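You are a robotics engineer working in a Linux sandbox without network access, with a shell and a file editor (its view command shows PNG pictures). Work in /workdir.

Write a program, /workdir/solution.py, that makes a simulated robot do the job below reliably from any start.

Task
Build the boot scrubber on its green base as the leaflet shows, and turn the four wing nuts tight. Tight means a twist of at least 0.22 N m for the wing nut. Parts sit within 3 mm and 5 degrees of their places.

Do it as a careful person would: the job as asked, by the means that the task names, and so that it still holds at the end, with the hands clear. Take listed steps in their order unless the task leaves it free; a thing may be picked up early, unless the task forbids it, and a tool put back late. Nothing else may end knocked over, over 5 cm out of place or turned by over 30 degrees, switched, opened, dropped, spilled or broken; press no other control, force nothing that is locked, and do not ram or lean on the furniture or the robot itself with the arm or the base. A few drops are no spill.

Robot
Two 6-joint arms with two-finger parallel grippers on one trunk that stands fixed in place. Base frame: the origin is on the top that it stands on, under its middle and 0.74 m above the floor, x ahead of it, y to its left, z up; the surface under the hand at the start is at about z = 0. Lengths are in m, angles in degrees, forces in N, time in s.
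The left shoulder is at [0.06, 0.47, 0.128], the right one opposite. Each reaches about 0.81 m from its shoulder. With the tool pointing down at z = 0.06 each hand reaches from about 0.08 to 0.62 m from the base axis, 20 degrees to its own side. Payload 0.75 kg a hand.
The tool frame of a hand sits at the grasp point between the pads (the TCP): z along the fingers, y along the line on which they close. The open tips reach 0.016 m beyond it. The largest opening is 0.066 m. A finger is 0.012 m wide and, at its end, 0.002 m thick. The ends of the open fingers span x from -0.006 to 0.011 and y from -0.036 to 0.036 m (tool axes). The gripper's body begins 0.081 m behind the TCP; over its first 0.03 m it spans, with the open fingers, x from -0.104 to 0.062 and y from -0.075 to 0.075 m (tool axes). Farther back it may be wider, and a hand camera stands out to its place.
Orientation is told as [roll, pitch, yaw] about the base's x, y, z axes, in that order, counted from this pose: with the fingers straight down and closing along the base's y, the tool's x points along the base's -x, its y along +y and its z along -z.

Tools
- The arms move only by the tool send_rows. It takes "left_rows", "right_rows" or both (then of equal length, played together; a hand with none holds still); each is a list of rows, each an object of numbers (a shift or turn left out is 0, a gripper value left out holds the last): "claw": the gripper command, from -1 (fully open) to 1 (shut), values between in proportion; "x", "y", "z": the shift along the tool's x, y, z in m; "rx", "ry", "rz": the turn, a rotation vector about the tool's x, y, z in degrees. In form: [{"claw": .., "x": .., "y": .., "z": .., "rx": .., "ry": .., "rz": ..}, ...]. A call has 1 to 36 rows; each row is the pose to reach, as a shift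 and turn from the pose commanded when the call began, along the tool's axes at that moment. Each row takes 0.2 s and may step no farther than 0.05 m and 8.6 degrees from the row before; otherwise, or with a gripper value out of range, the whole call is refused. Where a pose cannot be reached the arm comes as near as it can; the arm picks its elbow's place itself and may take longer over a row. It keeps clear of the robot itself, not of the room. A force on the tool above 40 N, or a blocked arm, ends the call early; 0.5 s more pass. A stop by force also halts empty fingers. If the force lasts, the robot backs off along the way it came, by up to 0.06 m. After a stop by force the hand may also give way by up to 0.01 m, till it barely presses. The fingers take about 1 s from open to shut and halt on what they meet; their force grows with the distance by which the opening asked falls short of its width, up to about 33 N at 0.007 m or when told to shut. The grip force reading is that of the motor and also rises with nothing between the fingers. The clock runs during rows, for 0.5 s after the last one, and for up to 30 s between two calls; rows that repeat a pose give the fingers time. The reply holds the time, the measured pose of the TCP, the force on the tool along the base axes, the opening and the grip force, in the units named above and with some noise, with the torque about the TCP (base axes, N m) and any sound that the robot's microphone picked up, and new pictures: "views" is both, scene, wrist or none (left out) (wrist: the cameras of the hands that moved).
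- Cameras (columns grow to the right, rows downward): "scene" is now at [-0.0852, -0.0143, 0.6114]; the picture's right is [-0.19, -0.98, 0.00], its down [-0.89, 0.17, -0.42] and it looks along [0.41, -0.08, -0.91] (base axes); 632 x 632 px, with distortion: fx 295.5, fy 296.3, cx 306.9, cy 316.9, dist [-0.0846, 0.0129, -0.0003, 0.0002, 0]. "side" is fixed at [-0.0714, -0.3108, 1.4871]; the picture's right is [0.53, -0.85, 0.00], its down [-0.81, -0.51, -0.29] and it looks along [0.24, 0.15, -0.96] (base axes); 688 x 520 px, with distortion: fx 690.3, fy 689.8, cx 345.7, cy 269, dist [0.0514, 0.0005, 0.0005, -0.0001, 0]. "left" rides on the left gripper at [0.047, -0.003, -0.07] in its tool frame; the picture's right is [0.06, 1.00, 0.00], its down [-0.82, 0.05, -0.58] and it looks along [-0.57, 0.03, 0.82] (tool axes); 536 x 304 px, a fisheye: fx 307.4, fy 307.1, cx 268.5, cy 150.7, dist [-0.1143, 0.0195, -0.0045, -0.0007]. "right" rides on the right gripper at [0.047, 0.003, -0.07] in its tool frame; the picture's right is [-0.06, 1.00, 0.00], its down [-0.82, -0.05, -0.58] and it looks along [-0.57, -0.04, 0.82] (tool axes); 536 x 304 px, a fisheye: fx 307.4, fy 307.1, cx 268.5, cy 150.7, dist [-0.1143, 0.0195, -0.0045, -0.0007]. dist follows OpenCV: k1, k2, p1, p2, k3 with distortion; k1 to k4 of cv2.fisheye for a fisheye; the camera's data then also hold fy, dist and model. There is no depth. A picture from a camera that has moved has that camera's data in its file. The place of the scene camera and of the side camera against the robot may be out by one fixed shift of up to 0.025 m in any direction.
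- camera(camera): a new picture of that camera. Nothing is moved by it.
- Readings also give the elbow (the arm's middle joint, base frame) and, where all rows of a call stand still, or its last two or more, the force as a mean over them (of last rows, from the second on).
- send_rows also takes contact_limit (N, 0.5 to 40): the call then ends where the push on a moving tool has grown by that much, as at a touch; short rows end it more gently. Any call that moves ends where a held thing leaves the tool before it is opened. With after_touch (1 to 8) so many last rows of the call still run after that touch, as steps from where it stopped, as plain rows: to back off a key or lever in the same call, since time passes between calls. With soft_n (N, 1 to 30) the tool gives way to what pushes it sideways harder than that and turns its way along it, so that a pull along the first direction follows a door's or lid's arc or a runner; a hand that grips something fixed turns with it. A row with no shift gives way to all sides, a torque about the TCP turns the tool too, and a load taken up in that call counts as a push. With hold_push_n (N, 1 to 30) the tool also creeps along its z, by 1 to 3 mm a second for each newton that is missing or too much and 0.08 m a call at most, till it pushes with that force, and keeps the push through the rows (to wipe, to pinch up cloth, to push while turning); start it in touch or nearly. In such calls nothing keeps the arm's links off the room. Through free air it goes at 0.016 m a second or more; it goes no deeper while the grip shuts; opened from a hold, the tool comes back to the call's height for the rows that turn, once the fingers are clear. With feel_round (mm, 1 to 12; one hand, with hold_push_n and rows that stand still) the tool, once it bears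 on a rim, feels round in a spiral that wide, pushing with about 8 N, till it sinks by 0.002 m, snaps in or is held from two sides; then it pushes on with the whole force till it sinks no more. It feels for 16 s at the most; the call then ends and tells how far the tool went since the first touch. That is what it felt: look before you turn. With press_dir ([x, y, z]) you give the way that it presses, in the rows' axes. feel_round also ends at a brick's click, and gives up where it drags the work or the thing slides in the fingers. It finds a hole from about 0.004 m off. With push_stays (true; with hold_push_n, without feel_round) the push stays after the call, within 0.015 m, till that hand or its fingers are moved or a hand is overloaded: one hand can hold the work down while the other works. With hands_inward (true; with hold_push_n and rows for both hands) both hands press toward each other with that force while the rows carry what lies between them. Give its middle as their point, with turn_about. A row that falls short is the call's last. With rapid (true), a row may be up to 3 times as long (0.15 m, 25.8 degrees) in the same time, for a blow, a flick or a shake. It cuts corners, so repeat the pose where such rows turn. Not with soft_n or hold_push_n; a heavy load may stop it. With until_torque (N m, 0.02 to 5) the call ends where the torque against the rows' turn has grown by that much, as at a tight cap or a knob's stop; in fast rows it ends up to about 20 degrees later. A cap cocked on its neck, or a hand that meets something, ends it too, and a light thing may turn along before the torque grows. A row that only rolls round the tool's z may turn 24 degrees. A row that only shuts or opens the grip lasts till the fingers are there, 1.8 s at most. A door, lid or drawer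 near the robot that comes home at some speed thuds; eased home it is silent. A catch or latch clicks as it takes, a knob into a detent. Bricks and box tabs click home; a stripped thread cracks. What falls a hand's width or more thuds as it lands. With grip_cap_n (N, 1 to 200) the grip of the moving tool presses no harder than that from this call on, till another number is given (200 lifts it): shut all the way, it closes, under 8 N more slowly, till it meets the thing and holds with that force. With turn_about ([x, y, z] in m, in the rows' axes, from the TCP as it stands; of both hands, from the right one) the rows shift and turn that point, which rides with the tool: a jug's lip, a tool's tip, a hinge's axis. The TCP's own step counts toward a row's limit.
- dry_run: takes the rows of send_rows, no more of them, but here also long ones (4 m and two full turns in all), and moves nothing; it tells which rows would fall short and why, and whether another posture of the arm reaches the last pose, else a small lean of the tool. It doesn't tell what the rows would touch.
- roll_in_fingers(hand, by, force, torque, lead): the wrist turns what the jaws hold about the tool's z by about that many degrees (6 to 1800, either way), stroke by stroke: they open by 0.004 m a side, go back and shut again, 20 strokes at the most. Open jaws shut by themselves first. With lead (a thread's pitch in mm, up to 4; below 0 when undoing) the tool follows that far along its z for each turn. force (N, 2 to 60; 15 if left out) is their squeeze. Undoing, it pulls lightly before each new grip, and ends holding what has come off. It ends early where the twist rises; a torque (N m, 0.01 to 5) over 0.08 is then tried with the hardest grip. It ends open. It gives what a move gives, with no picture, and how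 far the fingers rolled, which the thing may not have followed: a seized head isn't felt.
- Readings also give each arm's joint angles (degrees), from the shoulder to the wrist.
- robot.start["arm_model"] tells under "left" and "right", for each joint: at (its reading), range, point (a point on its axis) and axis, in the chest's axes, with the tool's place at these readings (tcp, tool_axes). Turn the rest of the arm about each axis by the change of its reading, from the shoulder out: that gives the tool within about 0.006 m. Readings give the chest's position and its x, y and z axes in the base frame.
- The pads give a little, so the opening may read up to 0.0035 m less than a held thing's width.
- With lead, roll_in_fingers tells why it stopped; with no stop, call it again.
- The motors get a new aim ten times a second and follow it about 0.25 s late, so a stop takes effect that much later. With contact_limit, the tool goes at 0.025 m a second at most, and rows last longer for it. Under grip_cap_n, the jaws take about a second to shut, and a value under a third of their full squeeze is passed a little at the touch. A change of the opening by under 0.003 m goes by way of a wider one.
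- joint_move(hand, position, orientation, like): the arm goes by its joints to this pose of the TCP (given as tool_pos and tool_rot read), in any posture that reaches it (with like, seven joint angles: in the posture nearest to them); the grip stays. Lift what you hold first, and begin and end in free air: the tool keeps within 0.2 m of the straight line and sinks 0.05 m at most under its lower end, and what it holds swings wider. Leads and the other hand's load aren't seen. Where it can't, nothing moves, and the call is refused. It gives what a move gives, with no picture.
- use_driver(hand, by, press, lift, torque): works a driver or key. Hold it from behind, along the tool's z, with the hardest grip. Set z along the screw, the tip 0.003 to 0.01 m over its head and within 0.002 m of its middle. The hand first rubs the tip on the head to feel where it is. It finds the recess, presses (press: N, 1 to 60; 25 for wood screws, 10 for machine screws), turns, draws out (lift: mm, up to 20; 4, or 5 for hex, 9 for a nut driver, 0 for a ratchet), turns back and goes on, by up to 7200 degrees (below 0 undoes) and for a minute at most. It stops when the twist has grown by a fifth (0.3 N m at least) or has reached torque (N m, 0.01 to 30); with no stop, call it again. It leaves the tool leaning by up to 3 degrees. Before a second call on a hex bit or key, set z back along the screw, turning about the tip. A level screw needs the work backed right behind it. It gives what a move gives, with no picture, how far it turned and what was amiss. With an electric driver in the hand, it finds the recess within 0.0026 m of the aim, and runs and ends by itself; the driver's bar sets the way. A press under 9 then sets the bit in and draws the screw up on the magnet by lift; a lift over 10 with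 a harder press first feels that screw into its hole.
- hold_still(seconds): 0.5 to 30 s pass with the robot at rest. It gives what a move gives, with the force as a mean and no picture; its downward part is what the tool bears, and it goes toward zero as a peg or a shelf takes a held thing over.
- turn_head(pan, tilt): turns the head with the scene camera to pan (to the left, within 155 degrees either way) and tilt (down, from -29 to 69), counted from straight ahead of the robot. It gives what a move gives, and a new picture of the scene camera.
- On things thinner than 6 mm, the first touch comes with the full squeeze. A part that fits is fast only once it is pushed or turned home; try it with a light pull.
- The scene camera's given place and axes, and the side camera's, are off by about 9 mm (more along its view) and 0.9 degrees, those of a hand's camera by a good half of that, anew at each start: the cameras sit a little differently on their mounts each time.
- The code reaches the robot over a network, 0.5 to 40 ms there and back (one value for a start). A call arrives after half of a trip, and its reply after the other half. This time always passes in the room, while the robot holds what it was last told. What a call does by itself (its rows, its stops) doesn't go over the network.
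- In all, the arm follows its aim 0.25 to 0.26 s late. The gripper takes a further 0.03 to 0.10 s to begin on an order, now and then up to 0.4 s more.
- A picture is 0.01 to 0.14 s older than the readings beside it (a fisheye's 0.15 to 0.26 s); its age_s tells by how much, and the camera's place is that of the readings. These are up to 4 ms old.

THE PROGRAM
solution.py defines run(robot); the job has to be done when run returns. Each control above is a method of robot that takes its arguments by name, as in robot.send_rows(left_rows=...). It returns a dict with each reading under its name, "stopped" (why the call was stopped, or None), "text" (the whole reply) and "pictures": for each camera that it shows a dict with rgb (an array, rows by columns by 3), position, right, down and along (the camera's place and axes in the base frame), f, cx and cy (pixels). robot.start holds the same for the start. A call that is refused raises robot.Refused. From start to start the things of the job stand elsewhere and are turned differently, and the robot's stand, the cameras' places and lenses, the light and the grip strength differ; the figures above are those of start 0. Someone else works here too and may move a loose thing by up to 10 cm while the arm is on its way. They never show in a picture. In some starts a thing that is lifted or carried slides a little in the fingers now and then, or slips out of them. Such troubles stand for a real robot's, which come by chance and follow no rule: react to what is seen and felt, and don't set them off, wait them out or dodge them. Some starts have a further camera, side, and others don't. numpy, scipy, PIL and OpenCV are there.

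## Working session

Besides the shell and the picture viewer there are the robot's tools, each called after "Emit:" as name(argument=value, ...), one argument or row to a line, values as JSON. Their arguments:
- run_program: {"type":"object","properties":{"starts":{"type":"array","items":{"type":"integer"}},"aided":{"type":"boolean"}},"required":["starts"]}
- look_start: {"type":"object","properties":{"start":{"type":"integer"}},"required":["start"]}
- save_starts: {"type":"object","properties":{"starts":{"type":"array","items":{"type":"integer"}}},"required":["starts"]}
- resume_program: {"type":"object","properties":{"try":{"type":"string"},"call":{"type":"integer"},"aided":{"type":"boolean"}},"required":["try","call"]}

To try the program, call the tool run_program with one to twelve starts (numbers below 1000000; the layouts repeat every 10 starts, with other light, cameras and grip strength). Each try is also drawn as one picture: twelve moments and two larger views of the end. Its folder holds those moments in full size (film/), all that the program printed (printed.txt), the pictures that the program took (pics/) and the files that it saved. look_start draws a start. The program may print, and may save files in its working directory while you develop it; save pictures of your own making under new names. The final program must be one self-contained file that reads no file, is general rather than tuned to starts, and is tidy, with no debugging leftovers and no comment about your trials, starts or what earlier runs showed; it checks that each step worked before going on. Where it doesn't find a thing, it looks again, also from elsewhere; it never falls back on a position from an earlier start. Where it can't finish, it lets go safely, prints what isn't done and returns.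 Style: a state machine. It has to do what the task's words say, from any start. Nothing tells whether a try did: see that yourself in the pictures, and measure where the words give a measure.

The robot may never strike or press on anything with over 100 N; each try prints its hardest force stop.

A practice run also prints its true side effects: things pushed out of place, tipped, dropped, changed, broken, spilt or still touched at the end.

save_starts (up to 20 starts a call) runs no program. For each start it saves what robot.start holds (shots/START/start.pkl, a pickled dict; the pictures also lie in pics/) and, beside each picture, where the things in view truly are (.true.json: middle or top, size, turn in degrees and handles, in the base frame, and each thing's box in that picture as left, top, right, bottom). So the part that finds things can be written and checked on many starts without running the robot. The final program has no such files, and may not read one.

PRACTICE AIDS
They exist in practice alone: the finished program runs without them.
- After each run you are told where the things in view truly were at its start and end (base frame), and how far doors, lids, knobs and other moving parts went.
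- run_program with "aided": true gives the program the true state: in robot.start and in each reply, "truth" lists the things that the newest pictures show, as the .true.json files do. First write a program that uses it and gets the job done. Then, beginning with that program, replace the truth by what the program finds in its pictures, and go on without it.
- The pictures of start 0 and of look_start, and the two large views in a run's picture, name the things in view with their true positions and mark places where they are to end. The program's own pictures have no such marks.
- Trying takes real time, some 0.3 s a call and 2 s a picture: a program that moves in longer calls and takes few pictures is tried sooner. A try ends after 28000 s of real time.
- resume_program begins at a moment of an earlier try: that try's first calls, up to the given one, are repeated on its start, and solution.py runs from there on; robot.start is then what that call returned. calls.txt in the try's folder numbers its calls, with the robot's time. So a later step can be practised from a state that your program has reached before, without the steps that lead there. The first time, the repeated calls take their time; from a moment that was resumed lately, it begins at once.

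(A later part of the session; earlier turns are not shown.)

View /workdir/v/m.png

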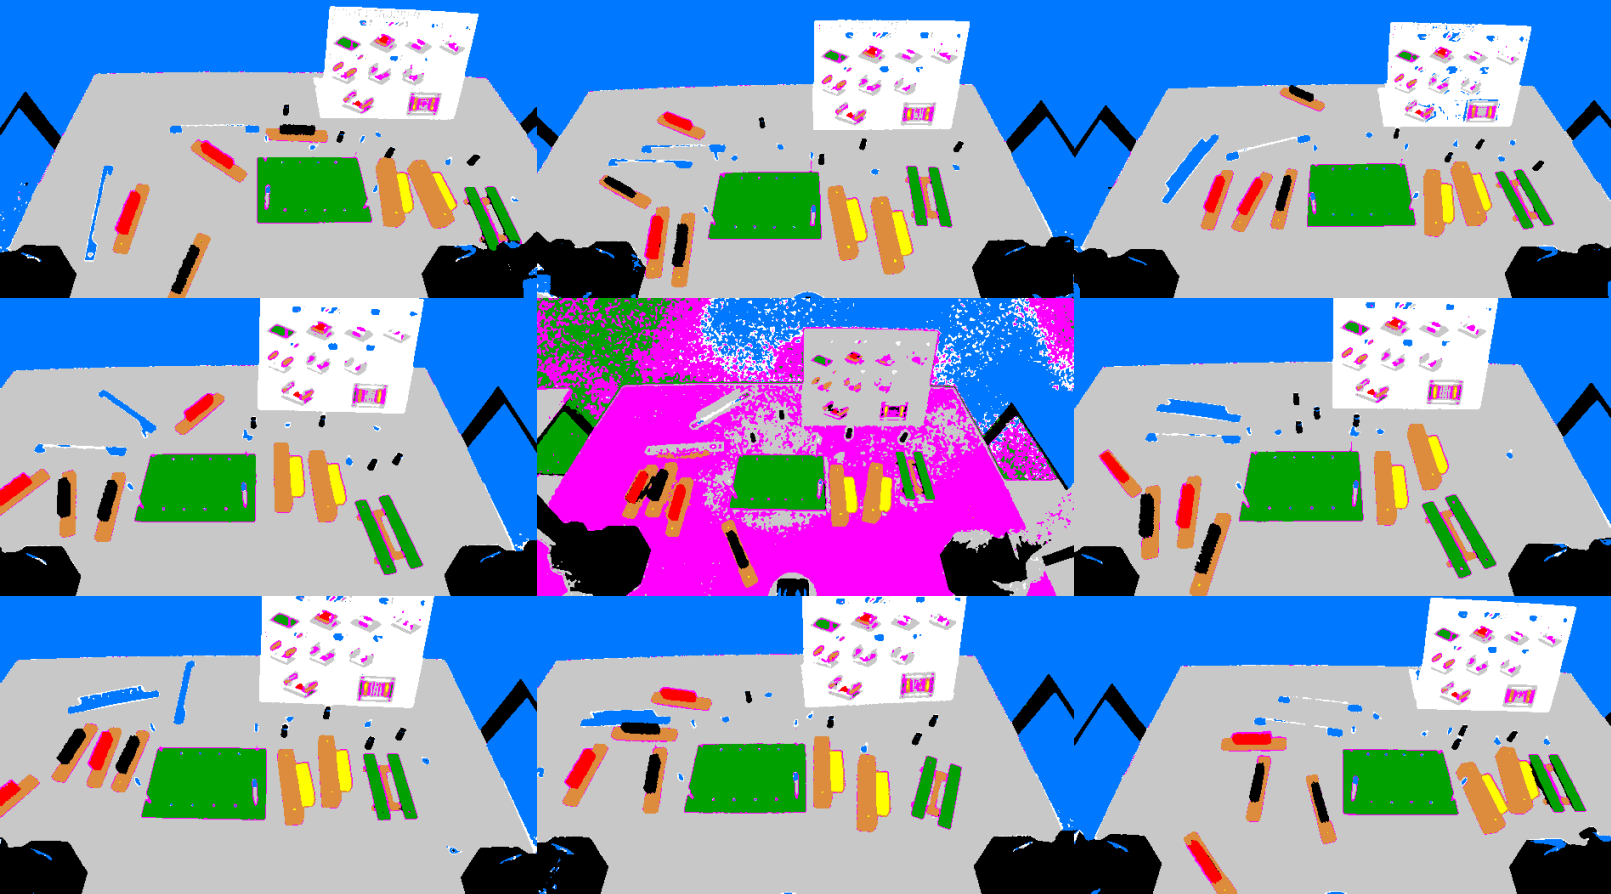

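View /workdir/v/m2.png

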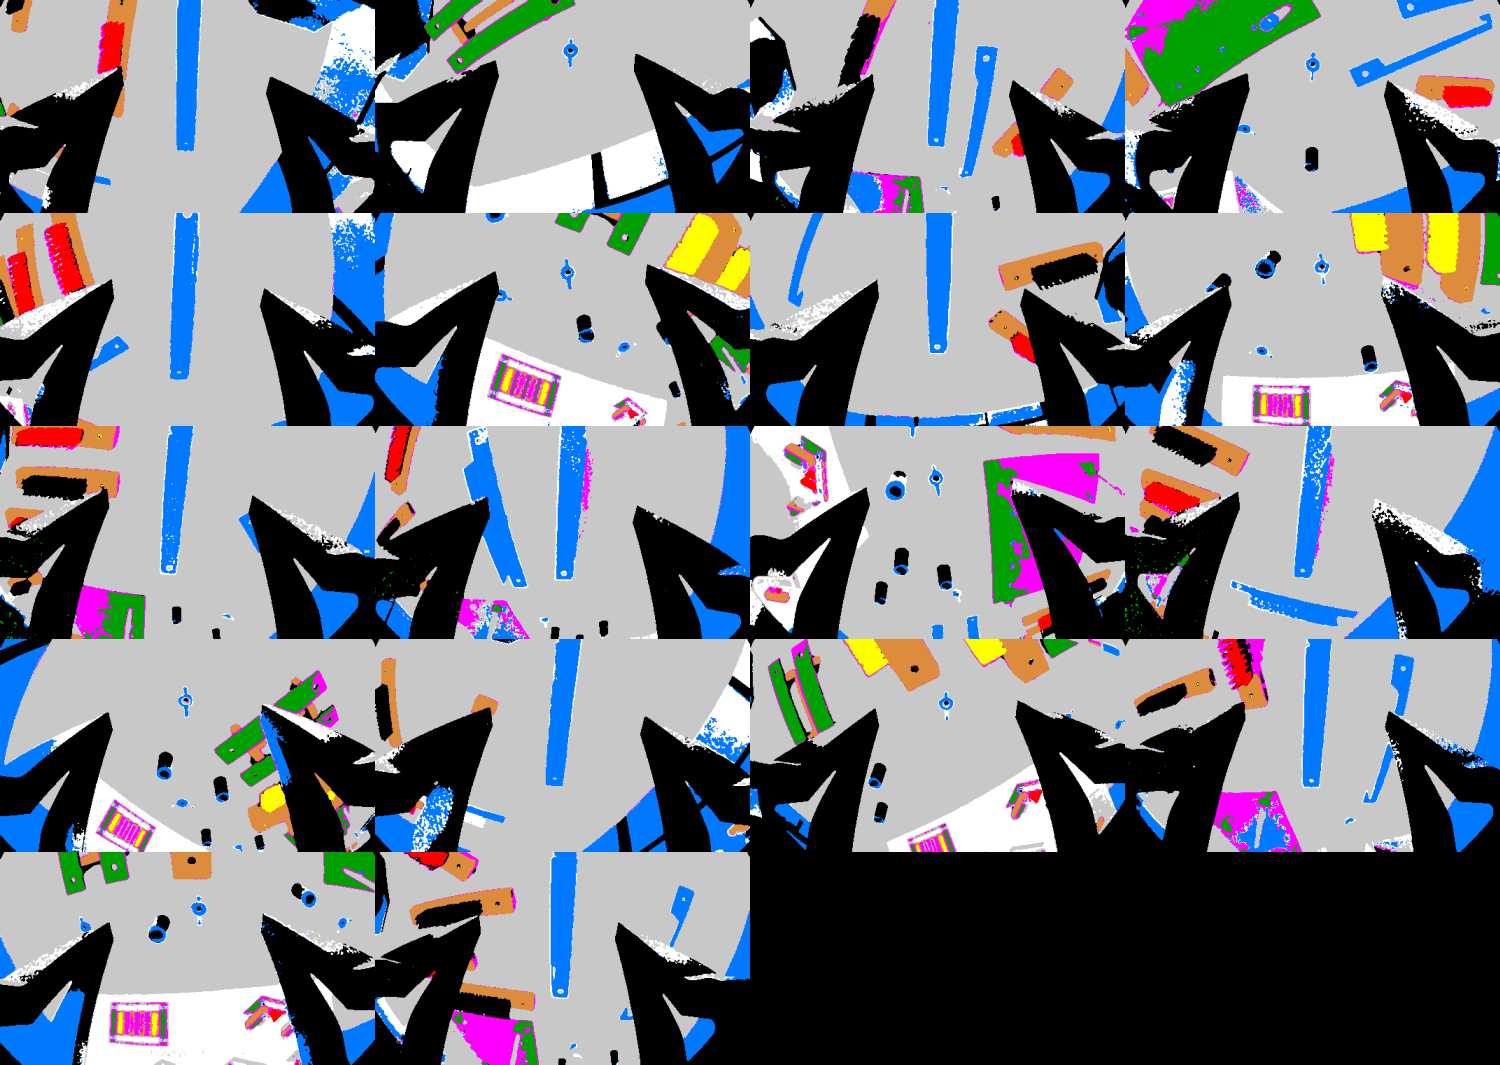

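```bash
cd /workdir; ls src dev; wc -l src/*.py dev/*.py; cat src/a_head.py src/b_kinematics.py
```

```text
dev:
ba.py
base4.pkl
base4b.pkl
e1.py
e2.py
e3.py
e4.py
e5.py
e6.py
exp_head.py
geo.py
kin.py
lib.py
mk.py
mont.py
t1.py
t10.py
t11.py
t12.py
t13.py
t14.py
t15.py
t16.py
t2.py
t3.py
t4.py
t5.py
t6.py
t7.py
t8.py
t9.py

src:
a_head.py
b_kinematics.py
c_solids.py
d_vision.py
e_parts.py
   78 src/a_head.py
   51 src/b_kinematics.py
  116 src/c_solids.py
  240 src/d_vision.py
   46 src/e_parts.py
   44 dev/ba.py
   13 dev/e1.py
   23 dev/e2.py
   36 dev/e3.py
   43 dev/e4.py
   35 dev/e5.py
   22 dev/e6.py
   37 dev/exp_head.py
   27 dev/geo.py
   31 dev/kin.py
   24 dev/lib.py
   13 dev/mk.py
   19 dev/mont.py
   25 dev/t1.py
   54 dev/t10.py
    8 dev/t11.py
   26 dev/t12.py
   23 dev/t13.py
    9 dev/t14.py
   37 dev/t15.py
    9 dev/t16.py
   19 dev/t2.py
   16 dev/t3.py
   26 dev/t4.py
   16 dev/t5.py
   47 dev/t6.py
   17 dev/t7.py
   28 dev/t8.py
   11 dev/t9.py
 1269 total
"""Builds the boot scrubber on its green base with two soft arms and three cameras."""

import functools
import itertools

import cv2
import numpy as np
from scipy import ndimage
from scipy.optimize import least_squares
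from scipy.spatial import ConvexHull
from scipy.spatial.transform import Rotation

MM = 0.001
DEG = np.pi / 180
X, Y, Z = np.eye(3)


# ---------------------------------------------------------------- poses (4 x 4 matrices)

def pose(position=(0, 0, 0), rotation=None):
    result = np.eye(4)
    result[:3, 3] = position
    if rotation is not None:
        result[:3, :3] = rotation
    return result


def turn(vector):
    """Rotation matrix of a rotation vector."""
    return cv2.Rodrigues(np.asarray(vector, float))[0]


def turn_vector(rotation):
    return Rotation.from_matrix(rotation[:3, :3]).as_rotvec()


def flat_pose(x, y, z, yaw):
    return pose((x, y, z), turn(Z * yaw))


def inverse(frame):
    return pose(-frame[:3, :3].T @ frame[:3, 3], frame[:3, :3].T)


def carry(frame, points):
    return np.asarray(points, float) @ frame[:3, :3].T + frame[:3, 3]


def nudged(frame, step):
    """The pose shifted by step[:3] and turned about its own origin by step[3:], in outer axes."""
    return pose(frame[:3, 3] + step[:3], turn(step[3:]) @ frame[:3, :3])


def gap(frame, other):
    """The step that nudges `other` into `frame`."""
    return np.r_[frame[:3, 3] - other[:3, 3], turn_vector(frame[:3, :3] @ other[:3, :3].T)]


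def raised(frame, height):
    return pose(Z * height) @ frame


def yaw_of(frame):
    return np.arctan2(frame[1, 0], frame[0, 0])


def wrap(angle, period=2 * np.pi):
    return (angle + period / 2) % period - period / 2


def norm(vectors):
    return np.linalg.norm(vectors, axis=-1)


def unit(vectors):
    return vectors / np.maximum(norm(vectors), 1e-12)[..., None]


# ---------------------------------------------------------------- the arms' build

SHOULDERS = {"left": np.array([0.06, 0.47, 0.128]), "right": np.array([0.06, -0.47, 0.128])}
UPPER_ARM, FOREARM, HAND = np.array([0.06, 0.0, 0.3]), 0.3, 0.1997
LINKS = ((Z, 0 * X), (Y, 0 * X), (Y, UPPER_ARM), (X, FOREARM * X), (Y, 0 * X), (X, 0 * X))
LINK_TO_TOOL = pose(HAND * X, [[0, 0, 1], [0, 1, 0], [-1, 0, 0]])
DOWN = np.diag([-1.0, 1.0, -1.0])
LOWEST = np.array([-165, -80, 22, -120, 12, -166]) * DEG
HIGHEST = np.array([165, 66, 165, 120, 119, 166]) * DEG


def link_poses(side, joints):
    """The poses of the six links and, last, of the tool."""
    frames = [pose(SHOULDERS[side])]
    for (axis, offset), angle in zip(LINKS, joints - np.array([0, 0, np.pi / 2, 0, 0, 0])):
        frames.append(frames[-1] @ pose(offset, turn(axis * angle)))
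    return frames[1:] + [frames[-1] @ LINK_TO_TOOL]


def tool_pose(side, joints):
    return link_poses(side, joints)[-1]


def joints_for(side, tool):
    """Joint angles (elbow up, wrist bent down) that give the tool's pose; NaN beyond the reach."""
    wrist = tool[:3, 3] - HAND * tool[:3, 2] - SHOULDERS[side]
    upper, kink = norm(UPPER_ARM), np.arctan2(UPPER_ARM[0], UPPER_ARM[2])
    cosine = (wrist @ wrist - upper ** 2 - FOREARM ** 2) / (2 * upper * FOREARM)
    if abs(cosine) > 1:
        return np.full(6, np.nan)
    bend, waist = np.arccos(cosine), np.arctan2(wrist[1], wrist[0])
    shoulder = (np.arctan2(np.hypot(wrist[0], wrist[1]), wrist[2]) - kink
                - np.arctan2(FOREARM * np.sin(bend), upper + FOREARM * cosine))
    forearm = turn(Z * waist) @ turn(Y * (shoulder + bend + kink - np.pi / 2))
    rest = forearm.T @ tool[:3, :3] @ LINK_TO_TOOL[:3, :3].T
    return np.array([waist, shoulder, bend + kink, np.arctan2(rest[1, 0], -rest[2, 0]),
                     np.arccos(np.clip(rest[0, 0], -1, 1)), np.arctan2(rest[0, 1], rest[0, 2])])


def jacobian(side, joints):
    """How the tool shifts and turns per radian of each joint."""
    *links, tool = link_poses(side, joints)
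    axes = np.array([link[:3, :3] @ axis for link, (axis, _) in zip(links, LINKS)])
    return np.r_[np.cross(axes, [tool[:3, 3] - link[:3, 3] for link in links]).T, axes.T]


def read_pose(reply, side):
    rotation = Rotation.from_euler("xyz", reply[side + "_tool_rot"], degrees=True).as_matrix()
    return pose(reply[side + "_tool_pos"], rotation @ DOWN)
```

```bash
cd /workdir; cat src/c_solids.py src/d_vision.py src/e_parts.py
```

```text
# ---------------------------------------------------------------- shapes

TABLE, GREEN, WOOD, BLACK, RED, YELLOW, HOLE, CLUTTER, PAPER, STEEL, BLADE, RIDGE = range(12)
COLOURS = np.array([(200, 190, 160), (55, 100, 68), (200, 152, 105), (38, 38, 38), (105, 30, 24),
                    (165, 125, 30), (12, 9, 6), (0, 0, 0), (215, 205, 190)] + [(150, 160, 160)] * 3, np.float32)


class Solid:
    """A convex piece of one material. Only `sharp` pieces have an outline worth fitting."""

    def __init__(self, corners, material, sharp=True):
        self.corners, self.material, self.sharp = np.asarray(corners, float), material, sharp
        hull = ConvexHull(self.corners)
        _, first, face = np.unique(hull.equations.round(5) + 0.0, axis=0, return_index=True,
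                                   return_inverse=True)
        self.planes = hull.equations[first]
        edges = [(*np.delete(hull.simplices[i], k), face[i], face[j])
                 for i, neighbours in enumerate(hull.neighbors) for k, j in enumerate(neighbours)
                 if i < j and face[i] != face[j]]
        edges = np.array(edges)
        self.ends, self.faces = self.corners[edges[:, :2]], self.planes[edges[:, 2:]]
        self.middle = (self.corners.min(0) + self.corners.max(0)) / 2
        self.radius = norm(self.corners - self.middle).max()
        self.wire = self.edge_points(max(self.radius / 4, 15 * MM))

    def distance(self, points):
        """A lower bound of each point's distance from the piece; below zero inside it."""
        return (points @ self.planes[:, :3].T + self.planes[:, 3]).max(-1)

    def edge_points(self, spacing):
        counts = np.ceil(norm(self.ends[:, 1] - self.ends[:, 0]) / spacing).astype(int) + 1
        return np.concatenate([np.linspace(a, b, count) for (a, b), count in zip(self.ends, counts)])

    def face_points(self, spacing):
        """Points spread evenly over the faces, and the faces' normals there."""
        steps = np.arange(-self.radius, self.radius, spacing / 2)[1::2]
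        steps = steps - steps.mean()
        grid = np.stack(np.meshgrid(steps, steps), -1).reshape(-1, 2)
        points, normals = [], []
        for *normal, offset in self.planes:
            normal = np.array(normal)
            across = unit(np.cross(normal, X if abs(normal[0]) < 0.9 else Y))
            foot = self.middle - normal * (self.middle @ normal + offset)
            spread = foot + grid @ np.array([across, np.cross(normal, across)])
            points.append(spread[self.distance(spread) < 1e-5])
            normals.append(np.tile(normal, (len(points[-1]), 1)))
        return np.concatenate(points), np.concatenate(normals)

    def entry(self, eye, rays):
        """How far each unit ray from the eye runs before it enters (inf if it misses)."""
        depth = np.full(len(rays), np.inf)
        offset = self.middle - eye
        near = np.flatnonzero(offset @ offset - np.maximum(rays @ offset, 0) ** 2 < self.radius ** 2)
        if len(near):
            slope = rays[near] @ self.planes[:, :3].T + 1e-12
            reach = -(self.planes[:, :3] @ eye + self.planes[:, 3]) / slope
            enter = np.where(slope < 0, reach, 0).max(1)
            leave = np.where(slope > 0, reach, np.inf).min(1)
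            depth[near] = np.where(enter < leave, enter, np.inf)
        return depth


def box(xs, ys, zs, material, sharp=True):
    return Solid(np.array(list(itertools.product(xs, ys, zs))) * MM, material, sharp)


def lathe(x, y, profile, material, sides=16, sharp=True):
    """An upright round piece; the profile lists (radius, height) in mm."""
    angles = np.arange(sides) * 2 * np.pi / sides
    swell = 2 / (1 + np.cos(np.pi / sides))
    return Solid(np.array([(x + swell * r * np.cos(a), y + swell * r * np.sin(a), z)
                           for r, z in profile for a in angles]) * MM, material, sharp)


def plate(outline, ys, material, sharp=True):
    """A piece with the same (x, z) outline between two y, in mm."""
    return Solid(np.array([(x, y, z) for x, z in outline for y in ys]) * MM, material, sharp)


def mouth(x, y, z, radius, material=HOLE):
    """The opening of a hole in a top face."""
    return lathe(x, y, [(radius, z - 0.05), (radius, z + 0.05)], material)


class Body:
    def __init__(self, solids, frame):
        self.solids, self.frame = solids, frame

    def outline(self, eye):
        """Ends, inner point and material of the edges that bound each piece as seen from the eye."""
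        local = np.r_[carry(inverse(self.frame), eye), 1]
        ends, inner, material = [np.zeros((0, 2, 3))], [np.zeros((0, 3))], [np.zeros(0, int)]
        for solid in self.solids:
            if solid.sharp:
                front = solid.faces @ local > 0
                ends.append(solid.ends[front[:, 0] != front[:, 1]])
                inner.append(np.tile(solid.middle, (len(ends[-1]), 1)))
                material.append(np.full(len(ends[-1]), solid.material))
        return np.concatenate(ends), np.concatenate(inner), np.concatenate(material)

    def corners(self):
        return carry(self.frame, np.concatenate([solid.corners for solid in self.solids]))


def cast(bodies, eye, rays):
    """Distance to and material of the first thing that each ray meets."""
    depth, material = np.full(len(rays), np.inf), np.full(len(rays), TABLE)
    for body in bodies:
        local_eye, local_rays = carry(inverse(body.frame), eye), rays @ body.frame[:3, :3]
        for solid in body.solids:
            entry = solid.entry(local_eye, local_rays)
            closer = entry < depth
            depth[closer], material[closer] = entry[closer], solid.material
    return depth, material


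# ---------------------------------------------------------------- pictures and model fitting

TONES = np.array([(0.33, 0.33, 0.33), (1.0, -1.0, 0.0), (0.5, 0.5, -1.0)], np.float32)


class View:
    """A picture with its lens and the best known pose of its camera."""

    def __init__(self, picture, frame=None):
        self.rgb = np.asarray(picture["rgb"], np.uint8)
        self.tones = cv2.transform(cv2.GaussianBlur(self.rgb.astype(np.float32), (0, 0), 0.7), TONES)
        self.focal = np.array([picture["f"], picture.get("fy", picture["f"])])
        self.centre = np.array([picture["cx"], picture["cy"]])
        self.dist = np.asarray(picture.get("dist", np.zeros(5)), float)
        self.fisheye = picture.get("model") == "fisheye"
        axes = np.array([picture["right"], picture["down"], picture["along"]], float).T
        self.given = pose(picture["position"], Rotation.from_matrix(axes).as_matrix())
        self.frame = self.given if frame is None else frame
        self.screens = []

    @property
    def eye(self):
        return self.frame[:3, 3]

    def project(self, points):
        local = carry(inverse(self.frame), points)
        if self.fisheye:
            off_axis = np.maximum(norm(local[..., :2]), 1e-9)
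            angle = np.arctan2(off_axis, local[..., 2])
            bent = angle * np.polyval(np.r_[self.dist[3::-1], 1], np.minimum(angle, 1.3) ** 2)
            plane = local[..., :2] * (bent / off_axis)[..., None]
        else:
            k1, k2, p1, p2, k3 = self.dist
            x, y = np.moveaxis(local[..., :2] / np.maximum(local[..., 2:], 1e-3), -1, 0)
            r2 = np.minimum(x * x + y * y, 3.0)
            scale = 1 + r2 * (k1 + r2 * (k2 + r2 * k3))
            plane = np.stack([x * scale + 2 * p1 * x * y + p2 * (r2 + 2 * x * x),
                              y * scale + 2 * p2 * x * y + p1 * (r2 + 2 * y * y)], -1)
        return plane * self.focal + self.centre

    def rays(self, pixels):
        plane = ((np.asarray(pixels, float) - self.centre) / self.focal).reshape(-1, 1, 2)
        undistort = cv2.fisheye.undistortPoints if self.fisheye else cv2.undistortPoints
        plane = undistort(plane, np.eye(3), self.dist).reshape(-1, 2)
        return unit(np.c_[plane, np.ones(len(plane))]) @ self.frame[:3, :3].T

    def on_level(self, pixels, height):
        rays = self.rays(pixels)
        return self.eye + rays * ((height - self.eye[2]) / np.minimum(rays[:, 2:], -1e-3))

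    def shows(self, pixels, margin=3):
        size = np.array(self.rgb.shape[1::-1]) - 1
        inside = ((pixels >= margin) & (pixels <= size - margin)).all(-1)
        return inside & (norm(pixels - self.centre) < 285) if self.fisheye else inside

    def sample(self, image, pixels):
        grid = np.asarray(pixels, np.float32).reshape(len(pixels), -1, 2)
        values = cv2.remap(image, grid, None, cv2.INTER_LINEAR, borderMode=cv2.BORDER_REPLICATE)
        return values.reshape(pixels.shape[:-1] + image.shape[2:])

    def silhouette(self, bodies, grow=0):
        mask = np.zeros(self.rgb.shape[:2], np.uint8)
        for body in bodies:
            for solid in body.solids:
                points = carry(body.frame, solid.wire)
                points = points[unit(points - self.eye) @ self.frame[:3, 2] > 0.3]
                if len(points) > 2:
                    cv2.fillConvexPoly(mask, cv2.convexHull(self.project(points).round().astype(np.int32)), 1)
        return cv2.dilate(mask, np.ones((2 * grow + 1, 2 * grow + 1), np.uint8)) > 0

    def labels(self):
        """Each pixel's material, judged by its colour against that of the table around it."""
        logs = np.log(cv2.GaussianBlur(self.rgb.astype(np.float32), (0, 0), 0.8) + 12)
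        tint = cv2.transform(logs, np.array([(1 / 3, 1 / 3, 1 / 3), (1, -1, 0), (0, 1, -1)], np.float32))
        small = cv2.resize(tint, None, fx=0.25, fy=0.25, interpolation=cv2.INTER_AREA)
        pale = small[(small[..., 0] > 4.4) & (abs(small[..., 1] - 0.05) < 0.14) & (abs(small[..., 2] - 0.16) < 0.13)]
        table = np.broadcast_to(commonest(pale) if len(pale) else (5.2, 0.05, 0.16), small.shape)
        for _ in range(3):
            plain = (abs(small - table) < (0.5, 0.045, 0.028)).all(-1).astype(np.float32)[..., None]
            weight = cv2.GaussianBlur(plain, (0, 0), 10)[..., None]
            table = (cv2.GaussianBlur(small * plain, (0, 0), 10) + 1e-3 * table) / (weight + 1e-3)
        light, reddish, yellowish = np.moveaxis(tint - cv2.resize(table, tint.shape[1::-1]), -1, 0)
        rules = ((RED, (reddish > 0.33) & (yellowish < 0.3)),
                 (YELLOW, (yellowish > 0.33) & (reddish > -0.05)),
                 (GREEN, (reddish < -0.24) & (yellowish > -0.02)),
                 (BLACK, light < -1.05),
                 (WOOD, (reddish > 0.065) & (yellowish > 0.065)),
                 (STEEL, (yellowish < -0.04) & (reddish + yellowish < -0.11)),
                 (PAPER, yellowish < -0.035),
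                 (TABLE, (abs(reddish + 0.03) < 0.1) & (yellowish < 0.065)))
        return np.select([rule for _, rule in rules], [name for name, _ in rules], CLUTTER).astype(np.uint8)


def commonest(tints):
    """The middle of the densest cluster of hues."""
    counts, *bins = np.histogram2d(tints[:, 1], tints[:, 2], 50, ((-0.15, 0.35),) * 2)
    peak = np.unravel_index(ndimage.gaussian_filter(counts, 1.5).argmax(), counts.shape)
    distance = norm(tints[:, 1:] - (bins[0][peak[0]], bins[1][peak[1]]))
    return np.median(tints[distance <= distance.min() + 0.03], 0)


class Edges:
    """Points on a body's visible outline, with the colour step expected across each."""

    def __init__(self, view, body, scene, spacing=4.0, clearance=3.0):
        self.view, self.body = view, body
        ends, inner, material = body.outline(view.eye)
        ends_seen = view.project(carry(body.frame, ends))
        length = np.minimum(norm(ends_seen[:, 1] - ends_seen[:, 0]), 600) / spacing
        count = np.maximum(np.round(length), 1).astype(int)
        edge = np.repeat(np.arange(len(ends)), count)
        along = (np.arange(len(edge)) - np.repeat(np.cumsum(count) - count, count) + 0.5) / count[edge]
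        run = ends[edge, 1] - ends[edge, 0]
        points = ends[edge, 0] + run * along[:, None]
        pixels = view.project(carry(body.frame, points))
        tangent = unit(view.project(carry(body.frame, points + unit(run) * 1e-4)) - pixels)
        inward = view.project(carry(body.frame, points + unit(inner[edge] - points) * 1e-4)) - pixels
        normal = tangent[:, ::-1] * (1, -1)
        normal *= -np.sign((normal * inward).sum(1))[:, None]
        self.points, self.pixels, self.normal = points, pixels, normal
        self.weight, self.inside = np.minimum(length / count, 1)[edge], material[edge]
        self.outside = np.full(len(edge), TABLE)
        self.keep(view.shows(pixels) & (self.weight > 0.02))
        self.whole = self.weight.sum()
        if len(self.points):
            self.drop_hidden(list(scene) + view.screens, clearance)

    def keep(self, chosen):
        for name in ("points", "pixels", "normal", "weight", "inside", "outside"):
            setattr(self, name, getattr(self, name)[chosen])

    def drop_hidden(self, scene, clearance):
        view = self.view
        distance = norm(carry(self.body.frame, self.points) - view.eye)
        offsets = np.array([-clearance, -0.3, 1.5, clearance])[:, None, None]
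        rays = view.rays(self.pixels + offsets * self.normal)
        depth, material = (a.reshape(4, -1) for a in cast(scene, view.eye, rays))
        covered = (depth < distance - 4 * MM) & (material != self.inside)
        self.outside = material[2]
        self.keep(~covered.any(0) & (material[1] == self.inside) & (depth[1] > distance - 12 * MM)
                  & (material[2] != self.inside) & (material[2:] != CLUTTER).all(0))

    def response(self, pixels):
        """How well the picture steps as expected at pixels of shape (edge points, any, 2)."""
        view, normal = self.view, self.normal[:, None]
        side = normal[..., ::-1] * (1.2, -1.2)
        step = sum(view.sample(view.tones, pixels + shift - normal * 0.8)
                   - view.sample(view.tones, pixels + shift + normal * 0.8) for shift in (-side, 0, side)) / 3
        size = norm(step)
        expected = unit((COLOURS[self.inside] - COLOURS[self.outside]) @ TONES.T)
        agreement = np.maximum((step * expected[:, None]).sum(-1) / np.maximum(size, 1e-6), 0) ** 2
        mirror = (self.inside >= STEEL) | (self.outside >= STEEL)
        return size * np.where(mirror[:, None], 0.7, agreement)

    def search(self, reach):
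        """The best step across each edge point: its offset in pixels and the trust in it."""
        offsets = np.arange(-reach - 0.5, reach + 0.6, 0.5)
        score = self.response(self.pixels[:, None] + offsets[:, None] * self.normal[:, None])
        left, middle, right = score[:, :-2], score[:, 1:-1], score[:, 2:]
        peaks = np.where((middle >= left) & (middle > right), middle, 0)
        best = (np.sqrt(peaks) * np.exp(-0.5 * (offsets[1:-1] / reach) ** 2)).argmax(1)
        rows = np.arange(len(best))
        left, middle, right, peak = (a[rows, best] for a in (left, middle, right, peaks))
        fraction = np.clip(0.5 * (right - left) / np.maximum(2 * middle - left - right, 1e-6), -0.5, 0.5)
        return offsets[1:-1][best] + 0.5 * fraction, np.clip((peak - 3) / 12, 0, 1)

    def best_shift(self, reach, stride=2):
        """The shift of the whole outline in the picture that suits best, and its score."""
        steps = np.arange(-reach, reach + 0.1, stride)
        shifts = np.array(list(itertools.product(steps, steps)))
        score = self.weight @ np.minimum(self.response(self.pixels[:, None] + shifts), 20)
        return shifts[score.argmax()], score.max()

    def slopes(self):
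        """How far each point moves across its edge in the picture per metre of shift."""
        world = carry(self.body.frame, self.points)
        moved = self.view.project(world[:, None] + np.eye(3) * 1e-5) - self.view.project(world)[:, None]
        return (moved * self.normal[:, None]).sum(-1) / 1e-5


class Belief:
    """A pose to be fitted (of a view or a body), tied to where it is believed to be."""

    def __init__(self, owner, shift, tilt, spin=None, pivot=None):
        self.owner, self.start = owner, owner.frame
        self.sigma = np.r_[np.broadcast_to(shift, 3), tilt, tilt, tilt if spin is None else spin]
        self.pivot = np.zeros(3) if pivot is None else carry(inverse(owner.frame), pivot)
        self.spread = self.sigma

    def centre(self):
        return self.owner.frame @ pose(self.pivot)

    def strain(self):
        return gap(self.centre(), self.start @ pose(self.pivot)) / self.sigma

    def apply(self, step):
        self.owner.frame = nudged(self.centre(), step) @ pose(-self.pivot)


def fit(views, bodies, scene, beliefs, reaches=(6, 3, 2)):
    """Moves the believed poses till the bodies' outlines lie on the edges in the pictures.

    Returns, for each (view, body), the length of outline that matched and the length looked for."""
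    sigma = np.concatenate([belief.sigma for belief in beliefs])
    support = {}
    for reach in reaches:
        found = []
        for view, body in itertools.product(views, bodies):
            edges = Edges(view, body, scene)
            support[view, body] = (0.0, edges.weight.sum())
            if len(edges.points):
                offset, trust = edges.search(reach)
                found.append((edges, edges.pixels + offset[:, None] * edges.normal, trust))
        for scale in (reach / 2, reach / 3, reach / 4):
            matrix = np.eye(len(sigma))
            vector = -np.concatenate([belief.strain() for belief in beliefs])
            for edges, target, trust in found:
                world = carry(edges.body.frame, edges.points)
                miss = ((target - edges.view.project(world)) * edges.normal).sum(1)
                slopes = edges.slopes()
                jacobian = np.zeros((len(miss), len(sigma)))
                for i, belief in enumerate(beliefs):
                    if belief.owner in (edges.view, edges.body):
                        lever = np.cross(world - belief.centre()[:3, 3], slopes)
                        jacobian[:, 6 * i:6 * i + 6] = np.c_[slopes, lever] * (1 if belief.owner is edges.body else -1)
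                jacobian *= sigma
                weight = edges.weight * trust / (1 + (miss / scale) ** 2) ** 2
                matrix += jacobian.T @ (jacobian * weight[:, None])
                vector += jacobian.T @ (weight * miss)
                support[edges.view, edges.body] = (edges.weight @ ((trust > 0.25) & (abs(miss) < 1)),
                                                   edges.weight.sum())
            covariance = np.linalg.inv(matrix)
            step, spread = covariance @ vector * sigma, np.sqrt(np.diag(covariance)) * sigma
            for i, belief in enumerate(beliefs):
                belief.apply(step[6 * i:6 * i + 6])
                belief.spread = spread[6 * i:6 * i + 6]
    return support


# ---------------------------------------------------------------- the kit and the hands (mm)

SIGNS = (-1, 1)
STUDS = [(68 * a, 112 * b) for a in SIGNS for b in SIGNS]
STUD_TOP, PIN_TOP = 121, 20
BASE = ([box((-94.7, 94.7), (-134.6, 134.6), (0, 6), GREEN)]
        + [lathe(x, y, [(10.4, 6), (10.4, 22)], GREEN) for x, y in STUDS]
        + [lathe(x, y, [(3.75, 22), (3.75, STUD_TOP - 0.8), (3, STUD_TOP)], STEEL) for x, y in STUDS]
        + [lathe(68 * a, y, [(2.5, 6), (2.5, PIN_TOP - 2), (1, PIN_TOP)], STEEL, 12)
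           for a in SIGNS for y in (-69, -23, 23, 69)])


def sole_brush(colour):
    return [box((-85, 85), (-14, 14), (0, 16), WOOD), box((-46, 46), (-11, 11), (16, 45), colour, False),
            *(mouth(68 * a, 0, 16, 3.3) for a in SIGNS)]


SCRAPER_BAR = [box((-128, 128), (-13, 13), (0, 3), STEEL), box((-95, 95), (10, 13), (3, 31.9), BLADE),
               box((-95, 95), (10, 13), (31.9, 32), RIDGE), *(mouth(112 * a, 0, 3, 4.4, RIDGE) for a in SIGNS)]
SIDE_BRUSH = [box((-85, 85), (-17, 17), (0, 40), WOOD), box((-50, 50), (17, 46), (4, 36), YELLOW, False),
              *(mouth(68 * a, 0, 40, 4.4) for a in SIGNS)]
COVER_STRIP = [box((-85, 85), (-14, 14), (0, 8), GREEN), *(mouth(68 * a, 0, 8, 4.4) for a in SIGNS)]
SPACER_TUBE = [lathe(0, 0, [(10.9, 0), (10.9, 35)], BLACK, 24), mouth(0, 0, 35, 4.5)]
WING = np.array([(8, 1.5), (19.5, 13), (19.5, 17), (17, 19), (14.5, 18), (8, 9.5)])
WING_NUT = [lathe(0, 0, [(9, 0), (8, 8.9)], STEEL), mouth(0, 0, 9, 8, RIDGE), mouth(0, 0, 9.1, 4.1),
            *(plate(WING * (a, 1), (-1.8, 1.8), BLADE) for a in SIGNS)]
PALM = [box((-20, 20), (-75, 75), (-110, -81), CLUTTER, False), box((-38, 32), (-30, 30), (-225, -95), CLUTTER, False),
        box((-104, -38), (-22, 22), (-140, -98), CLUTTER, False), box((20, 62), (-12, 12), (-92, -72), CLUTTER, False)]


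def finger(side, sections, material):
    """The finger on the given side of a shut hand, from (z, x span, y span) sections."""
    return Solid(np.array([(x, side * y, z) for z, xs, ys in sections for x in xs for y in ys]) * MM,
                 material, material != CLUTTER)


FINGER_TIP = [(16, (-1.4, 8.6), (0, 1.6)), (-25, (-16.3, 16.7), (4.1, 19.5))]
FINGER_ROOT = [(-25, (-17, 17.5), (4, 20)), (-58, (-28, 28), (2, 28)), (-81, (-22, 22), (0, 40))]
FINGER_TIPS = {side: [finger(side, FINGER_TIP, BLACK)] for side in SIGNS}
FINGERS = {side: [finger(side, FINGER_TIP, CLUTTER), finger(side, FINGER_ROOT, CLUTTER)] for side in SIGNS}


def finger_bodies(tool, opening, shapes=FINGERS):
    return [Body(shapes[side], tool @ pose(side * opening / 2 * Y)) for side in SIGNS]
```

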